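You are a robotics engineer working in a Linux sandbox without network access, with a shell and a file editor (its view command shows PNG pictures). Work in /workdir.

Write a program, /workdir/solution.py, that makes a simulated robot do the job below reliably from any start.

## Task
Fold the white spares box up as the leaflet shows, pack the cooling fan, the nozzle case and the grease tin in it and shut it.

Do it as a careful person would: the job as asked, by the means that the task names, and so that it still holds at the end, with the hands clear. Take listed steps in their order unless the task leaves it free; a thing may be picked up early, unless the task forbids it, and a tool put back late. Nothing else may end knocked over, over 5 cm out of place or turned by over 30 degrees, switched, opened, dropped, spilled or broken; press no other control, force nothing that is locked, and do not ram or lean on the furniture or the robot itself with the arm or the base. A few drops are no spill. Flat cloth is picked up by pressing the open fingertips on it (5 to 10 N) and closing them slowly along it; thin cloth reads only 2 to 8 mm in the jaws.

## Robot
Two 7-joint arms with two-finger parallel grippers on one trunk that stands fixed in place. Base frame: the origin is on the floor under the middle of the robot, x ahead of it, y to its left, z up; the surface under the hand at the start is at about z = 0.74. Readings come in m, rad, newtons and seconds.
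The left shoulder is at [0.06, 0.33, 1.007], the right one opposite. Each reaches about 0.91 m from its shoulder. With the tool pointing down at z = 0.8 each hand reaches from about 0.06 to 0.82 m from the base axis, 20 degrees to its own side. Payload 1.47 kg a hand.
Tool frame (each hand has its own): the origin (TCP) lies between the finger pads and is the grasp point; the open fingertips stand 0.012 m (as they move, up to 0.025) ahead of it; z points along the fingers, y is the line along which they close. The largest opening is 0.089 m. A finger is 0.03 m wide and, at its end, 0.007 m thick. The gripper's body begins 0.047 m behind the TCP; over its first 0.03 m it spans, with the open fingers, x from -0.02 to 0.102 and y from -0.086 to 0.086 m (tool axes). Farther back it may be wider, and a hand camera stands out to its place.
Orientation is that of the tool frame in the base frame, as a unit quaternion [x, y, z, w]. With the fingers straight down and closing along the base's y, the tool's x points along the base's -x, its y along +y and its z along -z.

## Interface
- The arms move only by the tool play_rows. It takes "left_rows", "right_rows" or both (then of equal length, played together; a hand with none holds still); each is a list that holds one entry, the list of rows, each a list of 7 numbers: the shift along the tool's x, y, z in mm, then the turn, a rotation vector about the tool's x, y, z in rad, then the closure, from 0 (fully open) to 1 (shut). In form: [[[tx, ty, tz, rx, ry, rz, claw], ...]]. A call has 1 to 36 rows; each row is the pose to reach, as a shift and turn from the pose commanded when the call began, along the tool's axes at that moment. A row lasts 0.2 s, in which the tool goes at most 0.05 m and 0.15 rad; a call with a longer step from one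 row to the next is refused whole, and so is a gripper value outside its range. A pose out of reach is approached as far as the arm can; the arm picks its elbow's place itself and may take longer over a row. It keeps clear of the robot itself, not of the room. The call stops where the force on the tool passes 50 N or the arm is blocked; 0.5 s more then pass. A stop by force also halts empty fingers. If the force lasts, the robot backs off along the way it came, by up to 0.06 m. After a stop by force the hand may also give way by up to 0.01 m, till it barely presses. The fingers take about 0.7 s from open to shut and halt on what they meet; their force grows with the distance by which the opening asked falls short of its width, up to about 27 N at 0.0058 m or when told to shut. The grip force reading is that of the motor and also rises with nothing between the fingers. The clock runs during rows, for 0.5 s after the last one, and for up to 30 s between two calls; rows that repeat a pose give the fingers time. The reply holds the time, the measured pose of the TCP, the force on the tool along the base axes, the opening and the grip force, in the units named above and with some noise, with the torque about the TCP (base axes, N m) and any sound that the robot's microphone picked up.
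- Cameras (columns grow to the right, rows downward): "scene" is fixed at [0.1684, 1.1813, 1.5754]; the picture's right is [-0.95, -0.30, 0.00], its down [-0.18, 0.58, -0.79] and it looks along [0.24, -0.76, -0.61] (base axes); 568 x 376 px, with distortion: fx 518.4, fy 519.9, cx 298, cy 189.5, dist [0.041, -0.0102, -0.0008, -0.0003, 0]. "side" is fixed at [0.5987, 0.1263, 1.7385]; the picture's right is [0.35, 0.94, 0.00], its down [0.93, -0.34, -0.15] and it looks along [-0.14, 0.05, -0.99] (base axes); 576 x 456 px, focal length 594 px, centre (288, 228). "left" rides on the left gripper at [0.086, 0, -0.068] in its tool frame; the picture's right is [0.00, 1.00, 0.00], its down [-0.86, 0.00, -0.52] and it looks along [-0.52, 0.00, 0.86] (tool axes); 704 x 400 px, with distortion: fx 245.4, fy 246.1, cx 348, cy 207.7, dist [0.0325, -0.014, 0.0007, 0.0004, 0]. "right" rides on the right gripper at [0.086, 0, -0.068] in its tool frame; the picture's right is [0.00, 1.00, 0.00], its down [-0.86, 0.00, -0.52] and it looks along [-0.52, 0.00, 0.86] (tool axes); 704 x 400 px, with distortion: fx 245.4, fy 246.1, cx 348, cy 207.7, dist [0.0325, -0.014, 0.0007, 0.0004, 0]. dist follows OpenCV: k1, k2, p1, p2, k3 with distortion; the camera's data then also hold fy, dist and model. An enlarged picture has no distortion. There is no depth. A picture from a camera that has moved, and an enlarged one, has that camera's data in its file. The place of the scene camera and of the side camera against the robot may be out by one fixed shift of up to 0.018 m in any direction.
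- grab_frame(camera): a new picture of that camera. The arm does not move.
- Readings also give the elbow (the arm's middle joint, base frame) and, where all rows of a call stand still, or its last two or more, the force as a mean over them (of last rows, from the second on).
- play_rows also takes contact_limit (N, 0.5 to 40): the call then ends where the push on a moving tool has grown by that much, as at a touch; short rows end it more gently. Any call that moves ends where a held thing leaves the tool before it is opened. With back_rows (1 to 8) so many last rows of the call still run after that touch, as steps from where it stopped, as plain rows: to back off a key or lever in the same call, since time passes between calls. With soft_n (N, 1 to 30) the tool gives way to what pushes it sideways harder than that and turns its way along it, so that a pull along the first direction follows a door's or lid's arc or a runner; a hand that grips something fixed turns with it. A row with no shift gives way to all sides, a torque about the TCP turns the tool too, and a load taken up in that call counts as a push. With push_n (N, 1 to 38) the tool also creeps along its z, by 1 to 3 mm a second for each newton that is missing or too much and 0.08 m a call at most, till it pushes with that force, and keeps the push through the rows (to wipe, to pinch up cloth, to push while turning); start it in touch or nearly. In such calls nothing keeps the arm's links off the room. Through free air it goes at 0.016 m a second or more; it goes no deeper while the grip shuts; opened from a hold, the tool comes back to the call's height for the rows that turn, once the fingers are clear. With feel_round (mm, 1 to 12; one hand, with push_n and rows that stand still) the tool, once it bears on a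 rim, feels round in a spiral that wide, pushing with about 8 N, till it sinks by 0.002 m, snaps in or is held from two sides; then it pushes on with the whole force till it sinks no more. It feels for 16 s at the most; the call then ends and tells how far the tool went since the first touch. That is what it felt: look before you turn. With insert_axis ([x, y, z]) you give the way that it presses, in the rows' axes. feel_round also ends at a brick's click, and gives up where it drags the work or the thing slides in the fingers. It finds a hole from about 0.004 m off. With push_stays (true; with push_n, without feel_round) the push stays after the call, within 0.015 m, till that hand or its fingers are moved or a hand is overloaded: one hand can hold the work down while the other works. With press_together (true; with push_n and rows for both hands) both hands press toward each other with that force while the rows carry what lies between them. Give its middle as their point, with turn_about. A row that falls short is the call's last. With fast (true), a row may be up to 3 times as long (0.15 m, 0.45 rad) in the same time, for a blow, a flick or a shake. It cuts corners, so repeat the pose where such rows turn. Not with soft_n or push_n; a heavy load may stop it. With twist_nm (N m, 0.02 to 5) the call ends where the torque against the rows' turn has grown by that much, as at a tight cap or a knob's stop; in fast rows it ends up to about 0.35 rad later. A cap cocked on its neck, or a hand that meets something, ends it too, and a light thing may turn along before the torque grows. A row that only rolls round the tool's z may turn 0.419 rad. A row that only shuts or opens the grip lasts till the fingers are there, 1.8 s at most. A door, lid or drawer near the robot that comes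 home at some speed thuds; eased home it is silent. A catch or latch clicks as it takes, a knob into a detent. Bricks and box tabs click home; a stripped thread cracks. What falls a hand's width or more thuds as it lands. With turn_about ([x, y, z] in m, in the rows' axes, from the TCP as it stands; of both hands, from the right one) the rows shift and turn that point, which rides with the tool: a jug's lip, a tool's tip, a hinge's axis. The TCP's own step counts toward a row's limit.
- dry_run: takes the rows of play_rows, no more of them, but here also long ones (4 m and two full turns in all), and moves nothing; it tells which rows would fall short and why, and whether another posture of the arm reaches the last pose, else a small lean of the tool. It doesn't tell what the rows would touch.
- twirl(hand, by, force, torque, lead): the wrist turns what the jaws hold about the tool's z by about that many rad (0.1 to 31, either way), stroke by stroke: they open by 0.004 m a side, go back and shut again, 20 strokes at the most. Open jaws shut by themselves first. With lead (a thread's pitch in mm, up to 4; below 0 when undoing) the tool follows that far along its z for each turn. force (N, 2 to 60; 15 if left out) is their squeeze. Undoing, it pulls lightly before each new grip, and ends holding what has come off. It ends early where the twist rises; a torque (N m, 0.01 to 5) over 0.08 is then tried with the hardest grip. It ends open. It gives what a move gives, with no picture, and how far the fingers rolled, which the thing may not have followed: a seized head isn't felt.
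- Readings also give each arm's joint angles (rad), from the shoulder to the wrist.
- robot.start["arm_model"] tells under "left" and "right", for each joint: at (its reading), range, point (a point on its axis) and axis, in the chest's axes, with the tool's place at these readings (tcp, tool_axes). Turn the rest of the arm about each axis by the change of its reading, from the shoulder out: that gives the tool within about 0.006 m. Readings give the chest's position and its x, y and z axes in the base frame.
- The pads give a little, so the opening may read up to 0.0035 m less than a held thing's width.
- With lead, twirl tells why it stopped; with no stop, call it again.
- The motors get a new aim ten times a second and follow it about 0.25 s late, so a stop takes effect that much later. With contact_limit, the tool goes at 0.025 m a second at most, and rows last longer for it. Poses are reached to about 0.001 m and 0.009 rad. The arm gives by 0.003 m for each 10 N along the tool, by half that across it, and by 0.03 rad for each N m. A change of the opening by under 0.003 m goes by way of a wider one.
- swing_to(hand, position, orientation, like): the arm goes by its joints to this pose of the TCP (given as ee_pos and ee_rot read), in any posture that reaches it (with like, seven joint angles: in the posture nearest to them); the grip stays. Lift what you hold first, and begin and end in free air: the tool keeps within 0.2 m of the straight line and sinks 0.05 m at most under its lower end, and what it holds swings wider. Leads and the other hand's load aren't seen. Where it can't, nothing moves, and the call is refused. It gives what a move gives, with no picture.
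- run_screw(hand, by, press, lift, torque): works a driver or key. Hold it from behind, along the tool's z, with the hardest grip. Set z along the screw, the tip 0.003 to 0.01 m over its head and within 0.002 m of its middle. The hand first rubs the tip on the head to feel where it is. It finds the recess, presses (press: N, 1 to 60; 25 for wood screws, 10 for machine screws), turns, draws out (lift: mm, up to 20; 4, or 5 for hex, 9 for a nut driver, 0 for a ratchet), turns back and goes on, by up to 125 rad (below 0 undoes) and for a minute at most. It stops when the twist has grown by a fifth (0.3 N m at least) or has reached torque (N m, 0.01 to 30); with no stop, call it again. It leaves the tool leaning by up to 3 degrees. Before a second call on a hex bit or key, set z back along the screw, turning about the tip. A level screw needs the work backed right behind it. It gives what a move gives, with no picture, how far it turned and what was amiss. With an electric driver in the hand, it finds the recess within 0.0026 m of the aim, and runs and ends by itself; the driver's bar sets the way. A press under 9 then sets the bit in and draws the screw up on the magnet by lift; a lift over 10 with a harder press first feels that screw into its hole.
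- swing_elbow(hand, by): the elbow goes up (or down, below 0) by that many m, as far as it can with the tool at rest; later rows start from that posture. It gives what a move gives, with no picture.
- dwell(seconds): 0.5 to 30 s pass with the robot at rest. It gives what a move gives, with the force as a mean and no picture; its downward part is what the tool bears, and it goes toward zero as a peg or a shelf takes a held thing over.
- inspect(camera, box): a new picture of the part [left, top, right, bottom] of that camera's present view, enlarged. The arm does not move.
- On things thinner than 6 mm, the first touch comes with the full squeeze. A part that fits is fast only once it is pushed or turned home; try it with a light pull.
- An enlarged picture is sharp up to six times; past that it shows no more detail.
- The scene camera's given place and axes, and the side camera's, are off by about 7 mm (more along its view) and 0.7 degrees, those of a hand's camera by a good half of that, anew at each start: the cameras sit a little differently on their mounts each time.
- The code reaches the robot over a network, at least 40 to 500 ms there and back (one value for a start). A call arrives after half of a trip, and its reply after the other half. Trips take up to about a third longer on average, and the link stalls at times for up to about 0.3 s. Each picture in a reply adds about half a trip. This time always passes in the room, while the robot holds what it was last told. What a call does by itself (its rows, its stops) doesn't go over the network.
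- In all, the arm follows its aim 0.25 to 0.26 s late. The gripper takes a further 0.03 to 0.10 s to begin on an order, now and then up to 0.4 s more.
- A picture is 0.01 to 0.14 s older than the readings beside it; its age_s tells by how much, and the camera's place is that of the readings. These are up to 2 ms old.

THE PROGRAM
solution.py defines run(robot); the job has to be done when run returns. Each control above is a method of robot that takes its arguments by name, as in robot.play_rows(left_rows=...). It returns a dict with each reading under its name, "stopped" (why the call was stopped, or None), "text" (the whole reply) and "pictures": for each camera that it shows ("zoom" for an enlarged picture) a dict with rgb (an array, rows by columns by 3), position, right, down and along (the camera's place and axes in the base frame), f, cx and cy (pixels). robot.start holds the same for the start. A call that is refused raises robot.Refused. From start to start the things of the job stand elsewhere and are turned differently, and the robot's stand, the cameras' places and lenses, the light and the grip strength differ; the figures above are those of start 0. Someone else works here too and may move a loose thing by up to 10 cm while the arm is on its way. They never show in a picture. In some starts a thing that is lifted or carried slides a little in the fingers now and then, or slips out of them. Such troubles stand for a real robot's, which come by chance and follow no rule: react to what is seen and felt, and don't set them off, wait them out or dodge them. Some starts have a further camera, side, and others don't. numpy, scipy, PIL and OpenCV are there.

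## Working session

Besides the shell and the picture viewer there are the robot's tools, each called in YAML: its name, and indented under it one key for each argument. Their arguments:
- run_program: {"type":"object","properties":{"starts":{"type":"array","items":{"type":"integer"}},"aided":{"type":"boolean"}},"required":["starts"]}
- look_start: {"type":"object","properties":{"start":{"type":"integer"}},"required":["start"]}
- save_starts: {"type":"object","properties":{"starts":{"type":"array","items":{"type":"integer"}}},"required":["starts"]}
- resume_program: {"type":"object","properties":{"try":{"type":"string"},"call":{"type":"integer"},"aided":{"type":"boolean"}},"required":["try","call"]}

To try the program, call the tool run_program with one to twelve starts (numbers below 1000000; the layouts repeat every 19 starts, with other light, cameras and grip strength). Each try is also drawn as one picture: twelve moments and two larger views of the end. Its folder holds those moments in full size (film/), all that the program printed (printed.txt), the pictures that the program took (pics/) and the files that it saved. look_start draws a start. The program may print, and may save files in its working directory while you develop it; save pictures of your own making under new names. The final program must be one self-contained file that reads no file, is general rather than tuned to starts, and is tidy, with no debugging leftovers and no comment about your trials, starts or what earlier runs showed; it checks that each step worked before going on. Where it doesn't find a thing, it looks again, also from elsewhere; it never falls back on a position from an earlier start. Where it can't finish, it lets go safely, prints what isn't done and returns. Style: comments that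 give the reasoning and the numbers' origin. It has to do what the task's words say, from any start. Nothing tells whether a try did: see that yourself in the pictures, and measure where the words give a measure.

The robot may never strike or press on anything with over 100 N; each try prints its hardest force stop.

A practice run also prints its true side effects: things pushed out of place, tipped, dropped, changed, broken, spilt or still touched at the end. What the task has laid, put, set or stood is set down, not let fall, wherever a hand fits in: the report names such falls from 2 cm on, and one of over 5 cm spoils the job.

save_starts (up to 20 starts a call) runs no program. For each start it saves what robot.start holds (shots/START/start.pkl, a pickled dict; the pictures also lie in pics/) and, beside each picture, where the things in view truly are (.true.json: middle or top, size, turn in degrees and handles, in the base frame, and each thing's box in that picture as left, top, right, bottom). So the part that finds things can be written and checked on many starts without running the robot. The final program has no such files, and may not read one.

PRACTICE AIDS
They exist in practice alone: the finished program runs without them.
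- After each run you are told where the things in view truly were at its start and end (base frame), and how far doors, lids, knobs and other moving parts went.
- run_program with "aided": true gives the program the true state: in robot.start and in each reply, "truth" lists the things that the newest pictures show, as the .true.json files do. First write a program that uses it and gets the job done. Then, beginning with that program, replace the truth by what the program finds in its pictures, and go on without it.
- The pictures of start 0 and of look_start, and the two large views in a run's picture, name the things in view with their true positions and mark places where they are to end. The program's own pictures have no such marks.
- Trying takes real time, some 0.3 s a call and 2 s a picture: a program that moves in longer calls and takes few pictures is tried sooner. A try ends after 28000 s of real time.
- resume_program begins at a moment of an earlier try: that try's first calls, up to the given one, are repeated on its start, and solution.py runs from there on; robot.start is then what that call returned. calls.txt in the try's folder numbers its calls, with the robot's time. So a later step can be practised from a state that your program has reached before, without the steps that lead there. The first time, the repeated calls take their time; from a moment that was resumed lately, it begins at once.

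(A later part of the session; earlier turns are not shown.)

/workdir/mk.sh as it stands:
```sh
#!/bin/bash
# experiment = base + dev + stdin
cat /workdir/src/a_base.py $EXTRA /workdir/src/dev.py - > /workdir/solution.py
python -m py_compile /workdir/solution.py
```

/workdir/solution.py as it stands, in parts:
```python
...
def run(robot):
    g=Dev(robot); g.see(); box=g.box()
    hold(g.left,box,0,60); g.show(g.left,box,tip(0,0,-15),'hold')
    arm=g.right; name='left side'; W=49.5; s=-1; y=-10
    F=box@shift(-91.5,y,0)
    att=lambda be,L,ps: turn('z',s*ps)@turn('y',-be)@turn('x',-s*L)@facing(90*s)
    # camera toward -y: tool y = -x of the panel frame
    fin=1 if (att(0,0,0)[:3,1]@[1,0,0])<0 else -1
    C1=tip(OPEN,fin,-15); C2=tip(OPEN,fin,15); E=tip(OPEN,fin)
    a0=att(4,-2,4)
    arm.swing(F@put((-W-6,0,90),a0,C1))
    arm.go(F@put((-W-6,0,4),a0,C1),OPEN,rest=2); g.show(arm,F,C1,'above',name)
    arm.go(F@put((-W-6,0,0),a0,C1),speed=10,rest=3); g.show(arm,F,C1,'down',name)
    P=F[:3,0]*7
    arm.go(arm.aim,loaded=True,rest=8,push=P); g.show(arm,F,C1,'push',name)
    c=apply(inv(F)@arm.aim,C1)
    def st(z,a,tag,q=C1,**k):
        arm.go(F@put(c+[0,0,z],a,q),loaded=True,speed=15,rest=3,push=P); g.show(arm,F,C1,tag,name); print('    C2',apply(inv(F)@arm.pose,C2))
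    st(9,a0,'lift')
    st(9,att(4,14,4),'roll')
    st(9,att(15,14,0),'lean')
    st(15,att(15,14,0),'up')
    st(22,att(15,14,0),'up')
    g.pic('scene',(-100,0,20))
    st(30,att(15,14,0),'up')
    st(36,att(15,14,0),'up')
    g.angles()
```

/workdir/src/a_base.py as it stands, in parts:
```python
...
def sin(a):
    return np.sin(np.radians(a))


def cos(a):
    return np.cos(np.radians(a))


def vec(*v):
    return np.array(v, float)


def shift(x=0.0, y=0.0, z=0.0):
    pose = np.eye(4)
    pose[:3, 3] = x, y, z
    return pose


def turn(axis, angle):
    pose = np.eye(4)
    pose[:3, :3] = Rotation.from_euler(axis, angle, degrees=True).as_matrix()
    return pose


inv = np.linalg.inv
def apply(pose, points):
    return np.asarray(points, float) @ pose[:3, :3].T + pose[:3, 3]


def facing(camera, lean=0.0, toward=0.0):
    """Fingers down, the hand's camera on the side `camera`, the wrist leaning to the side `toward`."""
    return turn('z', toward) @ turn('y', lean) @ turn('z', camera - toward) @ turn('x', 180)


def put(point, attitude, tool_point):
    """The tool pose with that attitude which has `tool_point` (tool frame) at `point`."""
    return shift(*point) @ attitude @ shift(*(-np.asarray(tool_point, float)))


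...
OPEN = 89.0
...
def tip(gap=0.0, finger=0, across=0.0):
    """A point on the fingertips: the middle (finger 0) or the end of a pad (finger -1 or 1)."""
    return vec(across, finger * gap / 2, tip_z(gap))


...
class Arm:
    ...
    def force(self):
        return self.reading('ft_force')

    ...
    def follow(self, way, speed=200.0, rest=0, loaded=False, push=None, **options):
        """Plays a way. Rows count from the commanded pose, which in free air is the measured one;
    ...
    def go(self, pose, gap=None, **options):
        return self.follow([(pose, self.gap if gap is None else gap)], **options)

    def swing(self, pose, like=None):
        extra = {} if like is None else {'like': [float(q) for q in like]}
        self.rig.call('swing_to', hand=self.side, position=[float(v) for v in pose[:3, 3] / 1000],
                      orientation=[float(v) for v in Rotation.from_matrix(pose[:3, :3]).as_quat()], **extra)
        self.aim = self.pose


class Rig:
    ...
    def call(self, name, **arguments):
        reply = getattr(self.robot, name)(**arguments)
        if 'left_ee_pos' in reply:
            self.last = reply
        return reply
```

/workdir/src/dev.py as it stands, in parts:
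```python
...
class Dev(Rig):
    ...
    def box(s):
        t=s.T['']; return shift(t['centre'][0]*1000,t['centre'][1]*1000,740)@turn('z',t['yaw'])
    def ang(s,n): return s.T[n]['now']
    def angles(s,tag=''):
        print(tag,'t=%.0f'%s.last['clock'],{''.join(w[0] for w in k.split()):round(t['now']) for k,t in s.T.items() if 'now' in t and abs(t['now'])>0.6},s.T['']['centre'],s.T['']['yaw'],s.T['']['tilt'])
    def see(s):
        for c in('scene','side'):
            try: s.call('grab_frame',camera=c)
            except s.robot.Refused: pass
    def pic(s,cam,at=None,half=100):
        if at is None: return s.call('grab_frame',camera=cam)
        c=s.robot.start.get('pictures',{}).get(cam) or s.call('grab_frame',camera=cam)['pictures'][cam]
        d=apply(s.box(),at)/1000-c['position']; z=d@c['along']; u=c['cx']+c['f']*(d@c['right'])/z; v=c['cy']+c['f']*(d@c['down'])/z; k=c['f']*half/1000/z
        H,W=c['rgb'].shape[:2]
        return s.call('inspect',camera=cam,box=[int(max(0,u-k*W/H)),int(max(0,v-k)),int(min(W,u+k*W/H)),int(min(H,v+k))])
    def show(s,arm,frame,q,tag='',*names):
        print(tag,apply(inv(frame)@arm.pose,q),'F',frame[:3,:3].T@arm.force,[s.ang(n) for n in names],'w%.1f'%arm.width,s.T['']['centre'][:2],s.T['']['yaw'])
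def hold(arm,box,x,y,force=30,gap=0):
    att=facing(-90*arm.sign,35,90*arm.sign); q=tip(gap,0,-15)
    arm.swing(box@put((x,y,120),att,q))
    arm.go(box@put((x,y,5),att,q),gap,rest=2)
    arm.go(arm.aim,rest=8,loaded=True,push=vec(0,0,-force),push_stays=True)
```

```bash
cd /workdir; python - <<'E'
s=open('src/dev.py').read()
s=s[:s.index('def hold(')]+'''def hold(arm,box,x,y,force=30,gap=0,brace=(0,0,0)):
    att=facing(-90*arm.sign,35,90*arm.sign); q=tip(gap,0,-15)
    arm.swing(box@put((x,y,120),att,q))
    arm.go(box@put((x,y,5),att,q),gap,rest=2)
    arm.go(arm.aim,rest=6,loaded=True,push=vec(0,0,-force),push_stays=True)
    brace_(arm,force,brace)
def brace_(arm,force,brace):
    for k in range(2):
        d=(arm.force-brace)*[1,1,0]
        if np.linalg.norm(d)<1.5: break
        arm.go(shift(*d*0.7)@arm.aim,speed=20,rest=3,loaded=True,push=vec(0,0,-force),push_stays=True)
        print('   brace',d,arm.force)
'''
open('src/dev.py','w').write(s)
E
./mk.sh <<'E'
def run(robot):
    g=Dev(robot); g.see(); box=g.box()
    hold(g.left,box,0,60,36,brace=box[:3,0]*4); g.show(g.left,box,tip(0,0,-15),'hold')
    arm=g.right; name='left side'; W=49.5; s=-1; y=-10
    att=lambda be,L,ps: turn('z',s*ps)@turn('y',-be)@turn('x',-s*L)@facing(90*s)
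    fin=1 if (att(0,0,0)[:3,1]@[1,0,0])<0 else -1
    C1=tip(OPEN,fin,-15); C2=tip(OPEN,fin,15); E=tip(OPEN,fin)
    a0=att(4,-2,3)
    arm.swing(box@shift(-91.5,y,0)@put((-W-6,0,90),a0,C1))
    def rep(tag):
        a=g.ang(name); F=g.box()@shift(-91.5,y,0); Fo=F[:3,:3].T@arm.force
        print('  ',tag,'C1',apply(inv(F)@arm.pose,C1)[[0,2]],'C2',apply(inv(F)@arm.pose,C2)[[0,2]],'a',a,'edge z %.1f'%(W*sin(a)),'Ft %.1f Fr %.1f'%(-Fo@[sin(a),0,cos(a)],-Fo@[cos(a),0,-sin(a)]),g.T['']['centre'][:2])
    def trial(N,stages):
        print('trial',N)
        F=g.box()@shift(-91.5,y,0)
        arm.follow([shift(0,0,10)@arm.pose,F@put((-W-6,0,14),a0,C1)]);
        arm.go(F@put((-W-5,0,4),a0,C1),OPEN,rest=2)
        arm.go(F@put((-W-5,0,0),a0,C1),speed=10,rest=2)
        arm.go(arm.aim,loaded=True,rest=5,push=F[:3,0]*N); rep('push')
        c=apply(inv(F)@arm.aim,C1)
        for st in stages:
            arm.follow([F@put(c+[dx,0,z],att(*a),C1) for dx,z,a in st],loaded=True,speed=40,rest=1); rep(str(st[-1]))
        arm.go(shift(*F[:3,0]*-8)@arm.pose); rep('off')
    trial(7,[[(0,2,(4,0,3)),(0,4,(4,4,2)),(0,6,(4,8,-1)),(0,7,(4,10,-3))],[(0,7,(4,10,-3))]])
    trial(10,[[(0,2,(4,0,3)),(0,4,(4,4,2)),(0,6,(4,8,-1)),(0,7,(4,10,-3))],[(0,7,(4,10,-3))]])
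    trial(10,[[(0,5,(4,-2,3))],[(0,5,(4,-2,3))],[(0,5,(4,2,3))],[(0,5,(4,6,3))],[(0,7,(4,10,3))],[(0,7,(4,10,0))],[(0,7,(4,10,-3))],[(0,7,(4,10,-6))]])
    trial(12,[[(0.3,5,(4,-2,3)),(1,10,(4,-2,3)),(2.3,15,(4,-2,3)),(4,20,(4,-2,3)),(6.7,25,(4,-2,3))]])
    g.angles()
E
```

```text
(no output)
```

run_program:
  starts: [11]
  aided: true

```text
start 11: the program ran to its end; ended at 61 s after 41 calls; force stops 0; side effects: spares box is still touched; picture: runs/024_start11/film.png
truly, at the start (base frame, m): white spares box middle [0.421, 0.008, 0.741], turned 1.0 degrees; cooling fan middle [0.449, -0.218, 0.75], turned 128.0 degrees; white spares box inside top [0.421, 0.01, 0.743], turned 1.0 degrees; nozzle case middle [0.314, -0.221, 0.75], turned -115.0 degrees; grease tin middle [0.62, -0.158, 0.75], turned -40.0 degrees; white spares box back wall middle [0.42, 0.114, 0.741], turned to -0.0 degrees (shut 90.0, open 0.0); white spares box right side middle [0.538, 0.009, 0.741], turned to 0.0 degrees (shut 90.0, open 0.0); white spares box right back ear middle [0.536, 0.115, 0.741], turned to 0.0 degrees (shut 90.0, open 0.0); white spares box lid middle [0.419, 0.215, 0.741], turned to 0.0 degrees (shut 90.0, open 0.0); white spares box front wall middle [0.423, -0.098, 0.741], turned to -0.0 degrees (shut 90.0, open 0.0); white spares box left side middle [0.305, 0.007, 0.741], turned to 0.0 degrees (shut 90.0, open 0.0); white spares box left back ear middle [0.304, 0.113, 0.741], turned to 0.0 degrees (shut 90.0, open 0.0); leaflet middle [0.703, 0.144, 0.873], turned -89.0 degrees; white spares box right lid wing middle [0.525, 0.219, 0.741], turned to 0.0 degrees (shut 90.0, open 0.0); white spares box right front ear middle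 [0.539, -0.098, 0.741], turned to -0.0 degrees (shut 90.0, open 0.0); white spares box wall top middle [0.423, -0.126, 0.741], turned to -0.0 degrees (shut 90.0, open 0.0)
truly, at the end (base frame, m): white spares box middle [0.424, 0.007, 0.741], turned 1.0 degrees; cooling fan middle [0.449, -0.218, 0.75], turned 128.0 degrees; white spares box inside top [0.424, 0.009, 0.743], turned 1.0 degrees; nozzle case middle [0.314, -0.221, 0.75], turned -115.0 degrees; grease tin middle [0.62, -0.158, 0.75], turned -40.0 degrees; white spares box left side middle [0.308, 0.004, 0.745], turned to 8.2 degrees (shut 90.0, open 0.0); white spares box back wall middle [0.422, 0.113, 0.741], turned to 0.3 degrees (shut 90.0, open 0.0); white spares box left front ear middle [0.311, -0.103, 0.745], turned to -0.0 degrees (shut 90.0, open 0.0); white spares box left back ear middle [0.306, 0.11, 0.745], turned to 0.2 degrees (shut 90.0, open 0.0); white spares box front wall middle [0.426, -0.099, 0.742], turned to 0.1 degrees (shut 90.0, open 0.0); white spares box right back ear middle [0.538, 0.115, 0.742], turned to 0.2 degrees (shut 90.0, open 0.0); white spares box right side middle [0.54, 0.009, 0.742], turned to 0.1 degrees (shut 90.0, open 0.0); white spares box lid middle [0.42, 0.214, 0.742], turned to -0.3 degrees (shut 90.0, open 0.0); white spares box wall top middle [0.427, -0.127, 0.742], turned to -0.0 degrees (shut 90.0, open 0.0); white spares box inner wall middle [0.428, -0.155, 0.742], turned to -0.0 degrees (shut 90.0, open 0.0); white spares box left lid wing middle [0.314, 0.215, 0.742], turned to -0.0 degrees (shut 90.0, open 0.0)
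truly, parts that move: white spares box back wall turns from 90 (shut) to 0 (open) degrees: -0 at the start, -0 to 0.3 on the way, 0.3 at the end; white spares box right side turns from 90 (shut) to 0 (open) degrees: 0 at the start, 0 to 0.1 on the way, 0.1 at the end; white spares box right back ear turns from 90 (shut) to 0 (open) degrees: 0 at the start, 0 to 0.2 on the way, 0.2 at the end; white spares box lid turns from 90 (shut) to 0 (open) degrees: 0 at the start, -0.3 to 0 on the way, -0.3 at the end; white spares box front wall turns from 90 (shut) to 0 (open) degrees: -0 at the start, -0 to 0.1 on the way, 0.1 at the end; white spares box left side turns from 90 (shut) to 0 (open) degrees: 0 at the start, 0 to 27.6 on the way, 8.2 at the end; white spares box left back ear turns from 90 (shut) to 0 (open) degrees: 0 at the start, 0 to 0.2 on the way, 0.2 at the end; white spares box right lid wing turns from 90 (shut) to 0 (open) degrees: 0 at the start, 0 to 0 on the way, -0 at the end
   brace [-14.3   6.1   0. ] [ 1.8 -1.1 36.6]
   brace [-2.2 -1.2  0. ] [ 5.2 -0.7 35.7]
hold [ 2.6 60.9  1.7] F [ 5.2 -0.8 35.7] [] w0.1 [0.423, 0.007] 1.0
trial 7
   push C1 [-41.1   3. ] C2 [-42.8   3.9] a 0.1 edge z 0.1 Ft -3.4 Fr 0.8 [0.423, 0.007]
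   (0, 7, (4, 10, -3)) C1 [-41.3   8.6] C2 [-39.4   3.4] a 0.1 edge z 0.1 Ft -1.9 Fr -0.4 [0.423, 0.007]
   (0, 7, (4, 10, -3)) C1 [-41.3   8.4] C2 [-39.4   3.3] a 0.1 edge z 0.1 Ft -1.3 Fr -0.1 [0.423, 0.007]
   off C1 [-48.8   8.4] C2 [-47.    3.2] a 0.1 edge z 0.1 Ft -1.0 Fr 1.6 [0.423, 0.007]
trial 10
   push C1 [-48.2   0.5] C2 [-49.3   1.7] a 0.1 edge z 0.1 Ft -3.7 Fr 10.6 [0.423, 0.007]
   (0, 7, (4, 10, -3)) C1 [-50.4   5.8] C2 [-48.3   0.8] a 2.3 edge z 2.0 Ft 1.2 Fr 11.8 [0.423, 0.007]
   (0, 7, (4, 10, -3)) C1 [-51.    5.8] C2 [-48.9   0.8] a 2.3 edge z 2.0 Ft 0.6 Fr 11.8 [0.424, 0.007]
   off C1 [-51.    6.3] C2 [-49.1   1.2] a 1.6 edge z 1.4 Ft 0.3 Fr 0.5 [0.424, 0.007]
trial 10
   push C1 [-48.8   0.3] C2 [-50.1   1.4] a 1.4 edge z 1.2 Ft -3.3 Fr 9.7 [0.424, 0.007]
   (0, 5, (4, -2, 3)) C1 [-48.3   3.6] C2 [-49.7   4.7] a 5.2 edge z 4.5 Ft 1.8 Fr 7.5 [0.424, 0.007]
   (0, 5, (4, -2, 3)) C1 [-48.3   3.6] C2 [-49.7   4.7] a 5.1 edge z 4.4 Ft 1.4 Fr 7.5 [0.424, 0.007]
   (0, 5, (4, 2, 3)) C1 [-48.4   3.2] C2 [-49.6   2.2] a 4.8 edge z 4.1 Ft 2.0 Fr 7.6 [0.424, 0.007]
   (0, 5, (4, 6, 3)) C1 [-48.2   3.6] C2 [-49.5   0.6] a 5.0 edge z 4.3 Ft 0.5 Fr 7.1 [0.424, 0.007]
   (0, 7, (4, 10, 3)) C1 [-48.2   5.5] C2 [-49.2   0.4] a 6.6 edge z 5.7 Ft 2.1 Fr 7.4 [0.424, 0.007]
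   (0, 7, (4, 10, 0)) C1 [-48.7   5.5] C2 [-48.2   0.4] a 6.6 edge z 5.7 Ft -1.2 Fr 8.6 [0.424, 0.007]
   (0, 7, (4, 10, -3)) C1 [-49.9   5.3] C2 [-47.9   0.4] a 6.5 edge z 5.6 Ft -1.3 Fr 11.6 [0.424, 0.007]
   (0, 7, (4, 10, -6)) C1 [-51.2   5.1] C2 [-47.8   0. ] a 6.4 edge z 5.5 Ft -3.7 Fr 15.1 [0.424, 0.007]
   off C1 [-51.5   6. ] C2 [-48.1   0.8] a 6.0 edge z 5.2 Ft 1.5 Fr 1.7 [0.424, 0.007]
trial 12
   push C1 [-48.    0.3] C2 [-49.4   1.4] a 0.7 edge z 0.6 Ft -4.5 Fr 12.0 [0.424, 0.007]
   (6.7, 25, (4, -2, 3)) C1 [-42.4  22.1] C2 [-43.8  23.3] a 27.6 edge z 22.9 Ft 4.1 Fr 11.4 [0.424, 0.007]
   off C1 [-41.4  24.4] C2 [-43.1  25.5] a 8.2 edge z 7.1 Ft -0.6 Fr -0.0 [0.424, 0.007]
 t=61 {'ls': 8} [0.424, 0.007, 0.741] 1.0 0
```

```bash
cd /workdir; cat > src/b_fold.py <<'E'

def edge_of(width, angle):
    """The lower corner of a panel's free edge in the panel's frame, folded up by `angle`."""
    return vec(-width * cos(angle) - 1.5 * sin(angle), 0, 1.5 + width * sin(angle) - 1.5 * cos(angle))


def pad(side, back, roll=0.0, skew=0.0):
    return turn('z', side * skew) @ turn('y', -back) @ turn('x', -side * roll) @ facing(90 * side)


def flick(g, arm, frame, width, side, top=50, force=12):
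    finger = -side
    corner = tip(OPEN, finger, -15)
    att = pad(side, 5, -2, 3)
    arm.go(frame @ put((-width - 7, 0, 4), att, corner), OPEN, rest=1)
    arm.go(arm.aim, loaded=True, rest=4, push=vec(0, 0, -3))
    print('  touch', apply(inv(frame) @ arm.pose, corner), frame[:3, :3].T @ arm.force)
    arm.go(shift(*frame[:3, 0] * 12) @ arm.aim, loaded=True, speed=20, rest=3, push=frame[:3, 0] * force)
    print('  edge', apply(inv(frame) @ arm.pose, corner), frame[:3, :3].T @ arm.force)
    base = arm.aim
    way = [shift(*frame[:3, :3] @ (edge_of(width, a) - edge_of(width, 0) + [0, 0, 2.5])) @ base
           for a in np.linspace(0, top, 9)[1:]]
    arm.follow(way, loaded=True, push=frame[:3, 0] * force)
    print('  up', apply(inv(frame) @ arm.pose, corner), frame[:3, :3].T @ arm.force)


def arc(frame, width, side, start, end, back=10, depth=11, close=True):
    way = []
    for a in np.linspace(start, end, int(abs(end - start) / 8) + 2):
        m = max(a, 90 - back)
        gap = np.interp(a, [60, 110], [OPEN, 25]) if close else OPEN
        point = edge_of(width, a) - depth * vec(-cos(m), 0, sin(m))
        way.append((frame @ put(point, pad(side, back), tip(gap, -side)), gap))
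    return way


def ear_way(box, sx, sy, stand, end, att):
    """sx, sy: the corner; stand: the side's angle."""
    up, inward, out = vec(sx * cos(stand), 0, sin(stand)), vec(-sx * sin(stand), 0, cos(stand)), vec(0, sy, 0)
    root = vec(sx * 91.5, sy * 78.5, 1.5)
    corners = np.array([(a, b * h, 25 - c) for a in (-15, 15) for b in (-1, 1) for h, c in ((6, 0), (12.5, 10), (12.5, 22))])
    way = []
    for e in np.linspace(-20, end, 15):
        along, normal = out * cos(e) + inward * sin(e), out * sin(e) - inward * cos(e)
        middle = root + 26 * up + 38 * along
        reach = np.max(-(apply(att, corners) - apply(att, tip())) @ normal)
        way.append(box @ put(middle + (1.5 + reach) * normal, att, tip()))
    return way
E
EXTRA=src/b_fold.py ./mk.sh <<'E'
def run(robot):
    g=Dev(robot); g.see(); box=g.box()
    hold(g.right,box,0,-55,32,brace=box[:3,0]*5)
    arm=g.left
    for name,sx in (('left side',-1),('right side',1)):
        if sx>0: brace_(g.right,32,-box[:3,0]*5)
        box=g.box()
        F=box@shift(sx*91.5,25,0)@turn('z',90+90*sx); s=-sx; W=49.5
        P=F@put((-W-7,0,90),pad(s,5,-2,3),tip(OPEN,-s,-15))
        if sx<0: arm.swing(P)
        else: arm.go(P,OPEN)
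        flick(g,arm,F,W,s); g.angles('flick')
        F=g.box()@shift(sx*91.5,10,0)@turn('z',90+90*sx)
        way=arc(F,W,s,20,133)
        arm.follow([F@put((-W-18,0,38),pad(s,5),tip(OPEN,-s))],loaded=True,rest=1); g.angles('back')
        arm.follow([shift(*F[:3,0]*-8)@way[0][0]],rest=0)
        for k in range(0,len(way),4):
            arm.follow(way[k:k+4],loaded=True,speed=60); g.show(arm,F,tip(arm.gap,-s),'arc',name)
        g.call('dwell',seconds=15); g.angles('held'); print(arm.force)
        arm.go(shift(0,0,70)@shift(*F[:3,0]*-15)@arm.pose,speed=80,rest=2); g.angles('off')
    att=facing(90)
    for sx,name in((1,'right'),(-1,'left')):
        way=ear_way(g.box(),sx,1,g.ang(name+' side'),150,att)
        arm.follow([shift(0,0,70)@way[0]],rest=0); arm.go(way[0],0,speed=100)
        for k in range(0,15,5):
            arm.follow(way[k:k+5],loaded=True,speed=80); g.angles('ear'); print(arm.force)
        arm.follow([way[-4],shift(0,0,70)@way[-6]],speed=80); g.angles('off')
    g.pic('scene',(0,0,20),150)
E
```

```text
(no output)
```

run_program:
  starts: [11]
  aided: true

```text
start 11: the program ran to its end; ended at 117 s after 48 calls; force stops 4, the hardest at 73 N; side effects: spares box is still touched; picture: runs/025_start11/film.png
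truly, at the start (base frame, m): white spares box middle [0.421, 0.008, 0.741], turned 1.0 degrees; cooling fan middle [0.449, -0.218, 0.75], turned 128.0 degrees; white spares box inside top [0.421, 0.01, 0.743], turned 1.0 degrees; nozzle case middle [0.314, -0.221, 0.75], turned -115.0 degrees; grease tin middle [0.62, -0.158, 0.75], turned -40.0 degrees; white spares box back wall middle [0.42, 0.114, 0.741], turned to -0.0 degrees (shut 90.0, open 0.0); white spares box right side middle [0.538, 0.009, 0.741], turned to 0.0 degrees (shut 90.0, open 0.0); white spares box right back ear middle [0.536, 0.115, 0.741], turned to 0.0 degrees (shut 90.0, open 0.0); white spares box lid middle [0.419, 0.215, 0.741], turned to 0.0 degrees (shut 90.0, open 0.0); white spares box front wall middle [0.423, -0.098, 0.741], turned to -0.0 degrees (shut 90.0, open 0.0); white spares box left side middle [0.305, 0.007, 0.741], turned to 0.0 degrees (shut 90.0, open 0.0); white spares box left back ear middle [0.304, 0.113, 0.741], turned to 0.0 degrees (shut 90.0, open 0.0); leaflet middle [0.703, 0.144, 0.873], turned -89.0 degrees; white spares box right lid wing middle [0.525, 0.219, 0.741], turned to 0.0 degrees (shut 90.0, open 0.0); white spares box right front ear middle [0.539, -0.098, 0.741], turned to -0.0 degrees (shut 90.0, open 0.0); white spares box wall top middle [0.423, -0.126, 0.741], turned to -0.0 degrees (shut 90.0, open 0.0)
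truly, at the end (base frame, m): white spares box middle [0.423, 0.01, 0.741], turned 1.0 degrees; cooling fan middle [0.449, -0.218, 0.75], turned 128.0 degrees; white spares box inside top [0.423, 0.012, 0.743], turned 1.0 degrees; nozzle case middle [0.314, -0.221, 0.75], turned -115.0 degrees; grease tin middle [0.62, -0.158, 0.75], turned -40.0 degrees; white spares box front wall middle [0.425, -0.096, 0.742], turned to 0.1 degrees (shut 90.0, open 0.0); white spares box wall top middle [0.425, -0.124, 0.742], turned to -0.0 degrees (shut 90.0, open 0.0); white spares box inner wall middle [0.426, -0.152, 0.742], turned to -0.0 degrees (shut 90.0, open 0.0); white spares box right front ear middle [0.541, -0.095, 0.744], turned to 0.1 degrees (shut 90.0, open 0.0); white spares box left front ear middle [0.309, -0.1, 0.742], turned to 0.0 degrees (shut 90.0, open 0.0); white spares box right side middle [0.539, 0.012, 0.744], turned to 5.3 degrees (shut 90.0, open 0.0); white spares box left side middle [0.306, 0.008, 0.742], turned to 2.1 degrees (shut 90.0, open 0.0); white spares box left back ear middle [0.305, 0.113, 0.742], turned to -0.1 degrees (shut 90.0, open 0.0); white spares box back wall middle [0.42, 0.116, 0.741], turned to 0.0 degrees (shut 90.0, open 0.0); white spares box left lid wing middle [0.313, 0.218, 0.742], turned to 0.0 degrees (shut 90.0, open 0.0); white spares box right back ear middle [0.536, 0.118, 0.744], turned to -0.3 degrees (shut 90.0, open 0.0)
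truly, parts that move: white spares box back wall turns from 90 (shut) to 0 (open) degrees: -0 at the start, -0 to -0 on the way, 0 at the end; white spares box right side turns from 90 (shut) to 0 (open) degrees: 0 at the start, 0 to 6.1 on the way, 5.3 at the end; white spares box right back ear turns from 90 (shut) to 0 (open) degrees: 0 at the start, -0.3 to 0 on the way, -0.3 at the end; white spares box lid turns from 90 (shut) to 0 (open) degrees: 0 at the start, 0 to 0 on the way, -0 at the end; white spares box front wall turns from 90 (shut) to 0 (open) degrees: -0 at the start, -0 to 0.1 on the way, 0.1 at the end; white spares box left side turns from 90 (shut) to 0 (open) degrees: 0 at the start, 0 to 2.1 on the way, 2.1 at the end; white spares box left back ear turns from 90 (shut) to 0 (open) degrees: 0 at the start, -0.1 to 0 on the way, -0.1 at the end; white spares box right lid wing turns from 90 (shut) to 0 (open) degrees: 0 at the start, 0 to 0 on the way, 0 at the end
  0. ] [ 4.2  1.7 31.8]
  touch [-56.3  -1.1   0.5] [0.2 1.4 1.8]
  edge [-48.2  -0.9   0.4] [-13.    0.7   5.8]
  up [-11.5  -0.3  41.1] [-0.2  0.6 -1.3]
flick t=27 {'ls': 2} [0.422, 0.008, 0.741] 0.0 0
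back t=28 {'ls': 2} [0.422, 0.008, 0.741] 0.0 0
arc [-35.2  -0.2  22.5] F [-0.1 -0.9  0.5] [2.0] w88.9 [0.422, 0.008] 0.0
arc [-13.1  -0.7  36.9] F [0.6 0.4 0.1] [2.0] w72.9 [0.422, 0.008] 0.0
arc [ 7.9 -0.4 38.6] F [0.6 0.2 1.2] [2.0] w34.4 [0.422, 0.008] 0.0
arc [25.  -0.6 30.4] F [ 0.1 -0.1 -0.3] [2.0] w24.8 [0.422, 0.008] 0.0
held t=52 {'ls': 2} [0.422, 0.008, 0.741] 0.0 0
[-0.1  0.   0.7]
off t=54 {'ls': 2} [0.422, 0.008, 0.741] 0.0 0
   brace [9.5 1.6 0. ] [-4.5 -2.8 32.9]
   brace [ 0.5 -2.7  0. ] [-3.   0.6 30.5]
  touch [-58.2   1.    0.5] [ 0.4 -0.9  1.9]
  edge [-45.8  -0.6   2.2] [-10.6  -0.3   0.7]
  up [-12.2   1.   39.7] [-0.5  0.3  0.9]
flick t=67 {'rs': 6, 'ls': 2} [0.42, 0.008, 0.741] 1.0 0
back t=68 {'rs': 6, 'ls': 2} [0.42, 0.008, 0.741] 1.0 0
arc [-37.3   0.2  24. ] F [0.2 0.3 0.8] [5.6] w88.8 [0.42, 0.008] 1.0
arc [-16.    1.1  38.4] F [-0.2  0.   0.5] [5.6] w73.2 [0.42, 0.008] 1.0
arc [ 4.6  1.4 41.2] F [-1.   0.1 -0.4] [5.6] w33.7 [0.42, 0.008] 1.0
arc [22.7  1.9 31.4] F [-0.6  0.3  0.6] [5.6] w25.0 [0.42, 0.008] 1.0
held t=93 {'rs': 6, 'ls': 2} [0.42, 0.008, 0.741] 1.0 0
[ 0.   0.  -0.7]
off t=95 {'rs': 6, 'ls': 2} [0.42, 0.008, 0.741] 1.0 0
  STOP stopped in row 4 (left hand): the force on the tool passed its limit at 73 N (the readings are from after the 
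  STOP stopped in row 3 (left hand): the force on the tool passed its limit at 58 N (the readings are from after the 
ear t=99 {'ls': 2} [0.422, 0.009, 0.741] 1.0 0
[-2.8 -0.9  5. ]
  STOP stopped in row 4 (left hand): the held thing left the tool; the commanded pose is now the measured one
ear t=101 {'rs': 5, 'ls': 2} [0.422, 0.01, 0.741] 1.0 0
[ 0.2 -0.7 -0.4]
ear t=103 {'rs': 5, 'ls': 2} [0.422, 0.01, 0.741] 1.0 0
[-0.6 -0.1 -1. ]
off t=105 {'rs': 5, 'ls': 2} [0.422, 0.01, 0.741] 1.0 0
  STOP stopped in row 4 (left hand): the force on the tool passed its limit at 50 N (the readings are from after the 
  STOP stopped in row 3 (left hand): the force on the tool passed its limit at 56 N (the readings are from after the 
ear t=110 {'rs': 5} [0.423, 0.01, 0.741] 1.0 0
[-0.2  0.9  2.1]
ear t=112 {'rs': 5, 'ls': 2} [0.423, 0.01, 0.741] 1.0 0
[ 0.5 -0.1 -0.1]
ear t=114 {'rs': 5, 'ls': 2} [0.423, 0.01, 0.741] 1.0 0
[0.2 0.3 1.1]
off t=116 {'rs': 5, 'ls': 2} [0.423, 0.01, 0.741] 1.0 0
```

```bash
cd /workdir; python - <<'E'
s=open('src/b_fold.py').read()
a=s.index('def flick'); b=s.index('def arc')
s=s[:a]+'''def flick(g, arm, frame, width, side, name, top=45, force=9):
    finger = -side
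    corner, other = tip(OPEN, finger, -15), tip(OPEN, finger, 15)
    att = pad(side, 5, -2, 3)
    inward = frame[:3, 0]
    def rep(tag):
        a = g.ang(name)
        print('  ', tag, apply(inv(frame) @ arm.pose, corner)[[0, 2]], apply(inv(frame) @ arm.pose, other)[[0, 2]], (frame[:3, :3].T @ arm.force)[[0, 2]], a, 'z %.1f' % (width * sin(a)))
    arm.go(frame @ put((-width - 7, 0, 4), att, corner), OPEN, rest=1)
    arm.go(arm.aim, loaded=True, rest=4, push=vec(0, 0, -5))
    z0 = apply(inv(frame) @ arm.pose, corner)[2]
    arm.go(shift(*inward * 11) @ shift(z=-1) @ arm.aim, loaded=True, speed=20, rest=3, push=inward * force)
    rep('edge')
    slack = arm.force[2] * 0.3
    arm.go(shift(z=6.5 + slack) @ arm.aim, loaded=True, speed=15, rest=1, push=inward * force)
    rep('lift')
    high = apply(inv(frame) @ arm.pose, corner)[2] - z0
    roll = np.degrees(np.arcsin((high - 0.5) / 30))
    c = apply(inv(frame) @ arm.aim, corner)
    arm.follow([frame @ put(c, pad(side, 5, roll, 3), corner), frame @ put(c + [0, 0, 1], pad(side, 8, roll, 1), corner),
                frame @ put(c + [0, 0, 2], pad(side, 12, roll, -1), corner)], loaded=True, push=inward * force)
    rep('roll')
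    base = arm.aim
    a0 = np.degrees(np.arcsin(8 / width))
    way = [shift(*frame[:3, :3] @ (edge_of(width, a) - edge_of(width, a0))) @ base for a in np.linspace(a0, top, 9)[1:]]
    arm.follow(way, loaded=True, push=inward * force)
    rep('up')
    return arm.force @ inward < -3


'''+s[b:]
open('src/b_fold.py','w').write(s)
E
EXTRA=src/b_fold.py ./mk.sh <<'E'
def run(robot):
    g=Dev(robot); g.see(); box=g.box()
    hold(g.right,box,0,-55,32,brace=box[:3,0]*4)
    arm=g.left
    for name,sx in (('left side',-1),('right side',1)):
        if sx>0: brace_(g.right,32,-box[:3,0]*4)
        s=-sx; W=49.5
        for k in range(3):
            F=g.box()@shift(sx*91.5,15,0)@turn('z',90+90*sx)
            P=F@put((-W-7,0,90 if k==0 else 40),pad(s,5,-2,3),tip(OPEN,-s,-15))
            if sx<0 and k==0: arm.swing(P)
            else: arm.go(P,OPEN)
            ok=flick(g,arm,F,W,s,name); g.angles('flick')
            if ok: break
        else: return
        F=g.box()@shift(sx*91.5,15,0)@turn('z',90+90*sx)@shift(0,s*15,0)
        way=arc(F,W,s,58,133,back=12,depth=9)
        # go on from the measured pose: the preload stays in the first step
        arm.aim=shift(*F[:3,0]*5)@arm.pose
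        for k in range(0,len(way),3):
            arm.follow(way[k:k+3],loaded=True,speed=60); g.show(arm,F,tip(arm.gap,-s),'arc',name)
        g.call('dwell',seconds=15); g.angles('held'); print(arm.force)
        arm.go(shift(0,0,70)@shift(*F[:3,0]*-15)@arm.pose,speed=80,rest=2); g.angles('off')
        if g.ang(name)<50: return
    att=facing(90)
    for sx,name in((1,'right'),(-1,'left')):
        way=ear_way(g.box(),sx,1,g.ang(name+' side'),150,att)
        arm.follow([(shift(0,0,70)@way[0],0)],rest=0); arm.go(way[0],0,speed=100)
        for k in range(0,15,5):
            arm.follow(way[k:k+5],loaded=True,speed=80); g.angles('ear'); print(arm.force)
        arm.follow([way[-4],shift(0,0,70)@way[-6]],speed=80); g.angles('off')
    g.pic('scene',(0,0,20),150)
E
```

```text
(no output)
```

run_program:
  starts: [11]
  aided: true

```text
start 11: the program ran to its end; ended at 128 s after 55 calls; force stops 0; side effects: spares box is still touched; picture: runs/026_start11/film.png
truly, at the start (base frame, m): white spares box middle [0.421, 0.008, 0.741], turned 1.0 degrees; cooling fan middle [0.449, -0.218, 0.75], turned 128.0 degrees; white spares box inside top [0.421, 0.01, 0.743], turned 1.0 degrees; nozzle case middle [0.314, -0.221, 0.75], turned -115.0 degrees; grease tin middle [0.62, -0.158, 0.75], turned -40.0 degrees; white spares box back wall middle [0.42, 0.114, 0.741], turned to -0.0 degrees (shut 90.0, open 0.0); white spares box right side middle [0.538, 0.009, 0.741], turned to 0.0 degrees (shut 90.0, open 0.0); white spares box right back ear middle [0.536, 0.115, 0.741], turned to 0.0 degrees (shut 90.0, open 0.0); white spares box lid middle [0.419, 0.215, 0.741], turned to 0.0 degrees (shut 90.0, open 0.0); white spares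 box front wall middle [0.423, -0.098, 0.741], turned to -0.0 degrees (shut 90.0, open 0.0); white spares box left side middle [0.305, 0.007, 0.741], turned to 0.0 degrees (shut 90.0, open 0.0); white spares box left back ear middle [0.304, 0.113, 0.741], turned to 0.0 degrees (shut 90.0, open 0.0); leaflet middle [0.703, 0.144, 0.873], turned -89.0 degrees; white spares box right lid wing middle [0.525, 0.219, 0.741], turned to 0.0 degrees (shut 90.0, open 0.0); white spares box right front ear middle [0.539, -0.098, 0.741], turned to -0.0 degrees (shut 90.0, open 0.0); white spares box wall top middle [0.423, -0.126, 0.741], turned to -0.0 degrees (shut 90.0, open 0.0)
truly, at the end (base frame, m): white spares box middle [0.422, 0.008, 0.741], turned 1.0 degrees; cooling fan middle [0.449, -0.218, 0.75], turned 128.0 degrees; white spares box inside top [0.422, 0.01, 0.743], turned 1.0 degrees; nozzle case middle [0.314, -0.221, 0.75], turned -115.0 degrees; grease tin middle [0.62, -0.158, 0.75], turned -40.0 degrees; white spares box front wall middle [0.423, -0.098, 0.742], turned to 0.1 degrees (shut 90.0, open 0.0); white spares box wall top middle [0.424, -0.126, 0.742], turned to -0.0 degrees (shut 90.0, open 0.0); white spares box left back ear middle [0.346, 0.093, 0.774], turned to 73.9 degrees (shut 90.0, open 0.0); white spares box inner wall middle [0.424, -0.153, 0.742], turned to -0.0 degrees (shut 90.0, open 0.0); white spares box right front ear middle [0.522, -0.098, 0.765], turned to 0.0 degrees (shut 90.0, open 0.0); white spares box left front ear middle [0.323, -0.1, 0.764], turned to 0.0 degrees (shut 90.0, open 0.0); white spares box right side middle [0.521, 0.01, 0.765], turned to 71.8 degrees (shut 90.0, open 0.0); white spares box left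 side middle [0.322, 0.007, 0.765], turned to 69.1 degrees (shut 90.0, open 0.0); white spares box back wall middle [0.421, 0.115, 0.741], turned to 0.0 degrees (shut 90.0, open 0.0); white spares box right back ear middle [0.495, 0.095, 0.773], turned to 73.7 degrees (shut 90.0, open 0.0); white spares box left lid wing middle [0.314, 0.217, 0.742], turned to 0.0 degrees (shut 90.0, open 0.0)
truly, parts that move: white spares box back wall turns from 90 (shut) to 0 (open) degrees: -0 at the start, -0 to -0 on the way, 0 at the end; white spares box right side turns from 90 (shut) to 0 (open) degrees: 0 at the start, 0 to 130.1 on the way, 71.8 at the end; white spares box right back ear turns from 90 (shut) to 0 (open) degrees: 0 at the start, 0 to 145.2 on the way, 73.7 at the end; white spares box lid turns from 90 (shut) to 0 (open) degrees: 0 at the start, 0 to 0 on the way, -0 at the end; white spares box front wall turns from 90 (shut) to 0 (open) degrees: -0 at the start, -0 to 0.1 on the way, 0.1 at the end; white spares box left side turns from 90 (shut) to 0 (open) degrees: 0 at the start, 0 to 125.7 on the way, 69.1 at the end; white spares box left back ear turns from 90 (shut) to 0 (open) degrees: 0 at the start, 0 to 145.6 on the way, 73.9 at the end; white spares box right lid wing turns from 90 (shut) to 0 (open) degrees: 0 at the start, 0 to 0 on the way, -0 at the end
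 ] [ 3.6  1.  32.7]
   edge [-48.6   0.3] [-49.9   1.3] [-9.5  8.2] 0.0 z 0.0
   lift [-48.3   5. ] [-49.7   6.1] [-8.6 -2.3] 5.5 z 4.7
   roll [-47.7   7.2] [-46.3   3.5] [-9.8 -0.9] 7.4 z 6.4
   up [-33.5  36.1] [-32.2  32.3] [-0.2 -0.5] 8.3 z 7.1
flick t=30 {'ls': 8} [0.423, 0.008, 0.741] 0.0 0
   edge [-47.8   0.4] [-49.3   1.5] [-7.9  7.7] 8.1 z 7.0
   lift [-46.7   6. ] [-48.3   7.2] [-8.2  0.5] 14.9 z 12.7
   roll [-45.7   7.8] [-44.3   2.9] [-8.2  0.6] 16.7 z 14.2
   up [-29.3  34.6] [-27.9  29.6] [-3.8 -2. ] 53.2 z 39.6
flick t=42 {'ls': 53} [0.423, 0.008, 0.741] 0.0 0
arc [-18.6   0.3  39.8] F [-3.   1.  -1.5] [67.4] w72.1 [0.423, 0.008] 0.0
arc [-3.1  0.2 42.3] F [-3.5 -0.3  0.1] [86.1] w45.0 [0.423, 0.008] 0.0
arc [13.4 -0.3 39.4] F [-2.6  0.3  3.5] [109.9] w25.9 [0.423, 0.008] 0.0
arc [22.7 -0.1 34.5] F [-1.8 -0.1  3.4] [125.5] w25.9 [0.423, 0.008] 0.0
held t=64 {'ls': 126} [0.423, 0.008, 0.741] 0.0 0
[-1.4 -0.3  2.1]
off t=66 {'ls': 74} [0.423, 0.008, 0.741] 0.0 0
   brace [8.3 0.3 0. ] [-3.4 -2.3 30.5]
   brace [ 0.6 -2.2  0. ] [-3.1  1.6 31.3]
   edge [-48.    0.5] [-49.5   1.4] [-9.7  0.6] 0.1 z 0.1
   lift [-47.9   4.3] [-49.4   5.3] [-8.5 -0.2] 4.3 z 3.7
   roll [-48.2   6.4] [-46.8   2.3] [-9.8  0.3] 6.7 z 5.8
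   up [-36.9  32.5] [-35.5  28.4] [-6.1 -2. ] 40.2 z 32.0
flick t=82 {'rs': 40, 'ls': 74} [0.422, 0.009, 0.741] 1.0 0
arc [-17.4   1.1  38.9] F [-3.5 -0.  -0.8] [68.0] w73.4 [0.422, 0.009] 1.0
arc [-0.9  1.3 41.2] F [-3.7 -0.3 -0.1] [89.4] w44.4 [0.422, 0.009] 1.0
arc [14.5  1.2 39.2] F [-3.2 -0.1  0.7] [111.4] w25.3 [0.422, 0.009] 1.0
arc [23.2  1.4 33.7] F [-3.  -0.4  2.2] [126.9] w25.3 [0.422, 0.009] 1.0
held t=104 {'rs': 130, 'ls': 74} [0.422, 0.008, 0.741] 1.0 0
[2.1 1.3 1.7]
off t=106 {'rs': 77, 'ls': 74} [0.422, 0.008, 0.741] 1.0 0
ear t=111 {'rs': 87, 'rbe': 14, 'ls': 74} [0.422, 0.008, 0.741] 1.0 0
[ 1.2  0.6 -1. ]
ear t=113 {'rs': 88, 'rbe': 90, 'ls': 74} [0.422, 0.008, 0.741] 1.0 0
[0.8 1.  1.4]
ear t=114 {'rs': 74, 'rbe': 145, 'ls': 74} [0.422, 0.008, 0.741] 1.0 0
[-0.8  0.6  0.6]
off t=116 {'rs': 72, 'rbe': 74, 'ls': 74} [0.422, 0.008, 0.741] 1.0 0
ear t=122 {'rs': 72, 'rbe': 74, 'ls': 84, 'lbe': 11} [0.422, 0.008, 0.741] 1.0 0
[-1.2  1.4  0.1]
ear t=124 {'rs': 72, 'rbe': 74, 'ls': 85, 'lbe': 89} [0.422, 0.008, 0.741] 1.0 0
[-0.6  0.4 -0.3]
ear t=125 {'rs': 72, 'rbe': 74, 'ls': 73, 'lbe': 146} [0.422, 0.008, 0.741] 1.0 0
[-0.4  0.4  0.9]
off t=128 {'rs': 72, 'rbe': 74, 'ls': 69, 'lbe': 74} [0.422, 0.008, 0.741] 1.0 0
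```

```bash
cd /workdir; python - <<'E'
s=open('src/b_fold.py').read()
s=s.replace("arm.follow(way, loaded=True, push=inward * force)\n    rep('up')","arm.follow(way, loaded=True)\n    rep('up')").replace("< -3","< -1.5")
open('src/b_fold.py','w').write(s)
s=open('src/dev.py').read()
s=s.replace("att=facing(-90*arm.sign,35,90*arm.sign); q=tip(gap,0,-15)\n    arm.swing(box@put((x,y,120),att,q))","att=facing(0,30,90*arm.sign); q=tip(gap)\n    arm.swing(box@put((x,y,120),att,q))").replace("put((x,y,5),att,q)","put((x,y,9),att,q)")
open('src/dev.py','w').write(s)
E
tail -3 runs/026_start11/calls.txt
EXTRA=src/b_fold.py ./mk.sh <<'E'
def run(robot):
    g=Dev(robot); g.see(); box=g.box()
    arm=g.right
    arm.go(shift(0,0,30)@arm.pose,speed=50); arm.go(shift(0,-100,120)@arm.pose)
    g.left.go(shift(0,0,60)@g.left.pose)
    hold(g.left,g.box(),0,35,30,brace=-box[:3,1]*3)
    att=facing(-90)
    for sx,name in((1,'right'),(-1,'left')):
        way=ear_way(g.box(),sx,-1,g.ang(name+' side'),145,att)
        if sx>0: arm.swing(shift(0,0,70)@way[0])
        arm.follow([(shift(0,0,70)@way[0],0)],rest=0); arm.go(way[0],0,speed=100)
        arm.follow(way,loaded=True,speed=80); g.angles('ear')
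        arm.follow([way[-4],shift(0,0,70)@way[-6]],speed=80); g.angles('off')
    s=-1; W=103.5
    for k in range(3):
        F=g.box()@shift(0,-81.5,0)@turn('z',90)
        P=F@put((-W-7,0,90 if k==0 else 40),pad(s,5,-2,3),tip(OPEN,-s,-15))
        arm.go(P,OPEN)
        ok=flick(g,arm,F,W,s,'front wall',top=35,force=7); g.angles('flick')
        if ok: break
    else: return
    way=arc(F,100,s,45,100,back=12,depth=11,close=False)
    arm.aim=shift(*F[:3,0]*3)@arm.pose
    for k in range(0,len(way),2):
        arm.follow(way[k:k+2],loaded=True,speed=60); g.show(arm,F,tip(arm.gap,-s),'arc'); g.angles()
    g.pic('scene',(0,-60,20),130); g.pic('left'); g.pic('right')
E
```

```text
53 125.4 s play_rows
54 127.7 s play_rows
55 127.9 s inspect
```

resume_program:
  try: "026_start11"
  call: 54
  aided: true

```text
start 11: the program ran to its end; ended at 203 s after 40 calls; force stops 1, the hardest at 50 N; side effects: spares box is still touched; picture: runs/027_start11/film.png
truly, at the start (base frame, m): white spares box middle [0.421, 0.008, 0.741], turned 1.0 degrees; cooling fan middle [0.449, -0.218, 0.75], turned 128.0 degrees; white spares box inside top [0.421, 0.01, 0.743], turned 1.0 degrees; nozzle case middle [0.314, -0.221, 0.75], turned -115.0 degrees; grease tin middle [0.62, -0.158, 0.75], turned -40.0 degrees; white spares box back wall middle [0.42, 0.114, 0.741], turned to -0.0 degrees (shut 90.0, open 0.0); white spares box right side middle [0.538, 0.009, 0.741], turned to 0.0 degrees (shut 90.0, open 0.0); white spares box right back ear middle [0.536, 0.115, 0.741], turned to 0.0 degrees (shut 90.0, open 0.0); white spares box lid middle [0.419, 0.215, 0.741], turned to 0.0 degrees (shut 90.0, open 0.0); white spares box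 front wall middle [0.423, -0.098, 0.741], turned to -0.0 degrees (shut 90.0, open 0.0); white spares box left side middle [0.305, 0.007, 0.741], turned to 0.0 degrees (shut 90.0, open 0.0); white spares box left back ear middle [0.304, 0.113, 0.741], turned to 0.0 degrees (shut 90.0, open 0.0); leaflet middle [0.703, 0.144, 0.873], turned -89.0 degrees; white spares box right lid wing middle [0.525, 0.219, 0.741], turned to 0.0 degrees (shut 90.0, open 0.0); white spares box right front ear middle [0.539, -0.098, 0.741], turned to -0.0 degrees (shut 90.0, open 0.0); white spares box wall top middle [0.423, -0.126, 0.741], turned to -0.0 degrees (shut 90.0, open 0.0)
truly, at the end (base frame, m): white spares box middle [0.425, 0.01, 0.741], turned 2.0 degrees; cooling fan middle [0.446, -0.208, 0.75], turned 101.0 degrees; white spares box inside top [0.425, 0.011, 0.743], turned 2.0 degrees; nozzle case middle [0.314, -0.221, 0.75], turned -115.0 degrees; grease tin middle [0.62, -0.158, 0.75], turned -40.0 degrees; white spares box back wall middle [0.42, 0.116, 0.741], turned to 0.0 degrees (shut 90.0, open 0.0); white spares box left back ear middle [0.348, 0.092, 0.773], turned to 74.2 degrees (shut 90.0, open 0.0); white spares box right front ear middle [0.502, -0.074, 0.774], turned to 71.7 degrees (shut 90.0, open 0.0); white spares box right back ear middle [0.496, 0.099, 0.773], turned to 73.2 degrees (shut 90.0, open 0.0); white spares box front wall middle [0.429, -0.096, 0.742], turned to 0.0 degrees (shut 90.0, open 0.0); white spares box wall top middle [0.43, -0.124, 0.742], turned to -0.0 degrees (shut 90.0, open 0.0); white spares box left front ear middle [0.357, -0.08, 0.773], turned to 72.9 degrees (shut 90.0, open 0.0); white spares box left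 side middle [0.326, 0.006, 0.765], turned to 73.4 degrees (shut 90.0, open 0.0); white spares box right side middle [0.524, 0.014, 0.765], turned to 70.0 degrees (shut 90.0, open 0.0); white spares box inner wall middle [0.431, -0.152, 0.742], turned to 0.0 degrees (shut 90.0, open 0.0); white spares box lid middle [0.416, 0.217, 0.741], turned to -0.0 degrees (shut 90.0, open 0.0)
truly, parts that move: white spares box back wall turns from 90 (shut) to 0 (open) degrees: -0 at the start, -0 to 0.2 on the way, 0 at the end; white spares box right side turns from 90 (shut) to 0 (open) degrees: 0 at the start, 0 to 128.1 on the way, 70 at the end; white spares box right back ear turns from 90 (shut) to 0 (open) degrees: 0 at the start, 0 to 144.1 on the way, 73.2 at the end; white spares box lid turns from 90 (shut) to 0 (open) degrees: 0 at the start, -0.2 to 0 on the way, -0 at the end; white spares box front wall turns from 90 (shut) to 0 (open) degrees: -0 at the start, -0 to 0.2 on the way, 0 at the end; white spares box left side turns from 90 (shut) to 0 (open) degrees: 0 at the start, 0 to 134.2 on the way, 73.4 at the end; white spares box left back ear turns from 90 (shut) to 0 (open) degrees: 0 at the start, -0.1 to 146.7 on the way, 74.2 at the end; white spares box right lid wing turns from 90 (shut) to 0 (open) degrees: 0 at the start, 0 to 0 on the way, 0 at the end
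   brace [-10.    9.2   0. ] [ 0.8 -4.5 30.3]
   brace [ 0.7 -1.5  0. ] [-0.5 -2.7 29.7]
ear t=152 {'lbe': 74, 'rfe': 142, 'ls': 73, 'rs': 73, 'rbe': 73} [0.422, 0.005, 0.741] 0.0 0
off t=154 {'lbe': 74, 'rfe': 72, 'ls': 73, 'rs': 70, 'rbe': 73} [0.422, 0.005, 0.741] 0.0 0
ear t=162 {'lbe': 74, 'lfe': 143, 'rfe': 72, 'ls': 77, 'rs': 70, 'rbe': 73} [0.422, 0.005, 0.741] 0.0 0
off t=165 {'lbe': 74, 'lfe': 73, 'rfe': 72, 'ls': 73, 'rs': 70, 'rbe': 73} [0.422, 0.005, 0.741] 0.0 0
   edge [-91.4  13.2] [-93.   14.4] [ 1.1 -0.2] -0.0 z -0.0
   lift [-79.4  19.2] [-81.   20.4] [ 0.1 -0.5] -0.0 z -0.0
   roll [-70.8  21.6] [-69.7  19.1] [ 0.1 -1.3] -0.0 z -0.0
   up [-53.4  73.7] [-52.3  71.2] [0.1 0.5] -0.0 z -0.0
flick t=179 {'lbe': 74, 'lfe': 73, 'rfe': 72, 'ls': 73, 'rs': 70, 'rbe': 73} [0.423, 0.006, 0.741] 1.0 0
  STOP stopped in row 2 (right hand): the force on the tool passed its limit at 50 N (the readings are from after the
   edge [-94.6  17.7] [-96.2  18.9] [0.2 3.3] -0.0 z -0.0
   lift [-82.9  23.8] [-84.5  24.8] [0.1 0.2] -0.0 z -0.0
   roll [-71.9  26.5] [-70.5  22.1] [-1.7 -0.4] -0.0 z -0.0
   up [-53.1  79.1] [-51.7  74.7] [-0.5 -0.4] -0.0 z -0.0
flick t=192 {'lbe': 74, 'lfe': 73, 'rfe': 72, 'ls': 73, 'rs': 70, 'rbe': 73} [0.424, 0.007, 0.741] 1.0 0
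   edge [-92.8  12.3] [-94.5  13.3] [-0.2 -0.2] 0.0 z 0.0
   lift [-80.9  18.8] [-82.5  19.8] [ 0.1 -0.4] 0.0 z 0.0
   roll [-71.8  21.6] [-70.8  19.7] [-0.4 -0.9] 0.0 z 0.0
   up [-54.7  72.3] [-53.7  70.4] [0.2 1.4] 0.0 z 0.0
flick t=203 {'lbe': 74, 'lfe': 73, 'rfe': 72, 'ls': 73, 'rs': 70, 'rbe': 73} [0.425, 0.01, 0.741] 2.0 0
```

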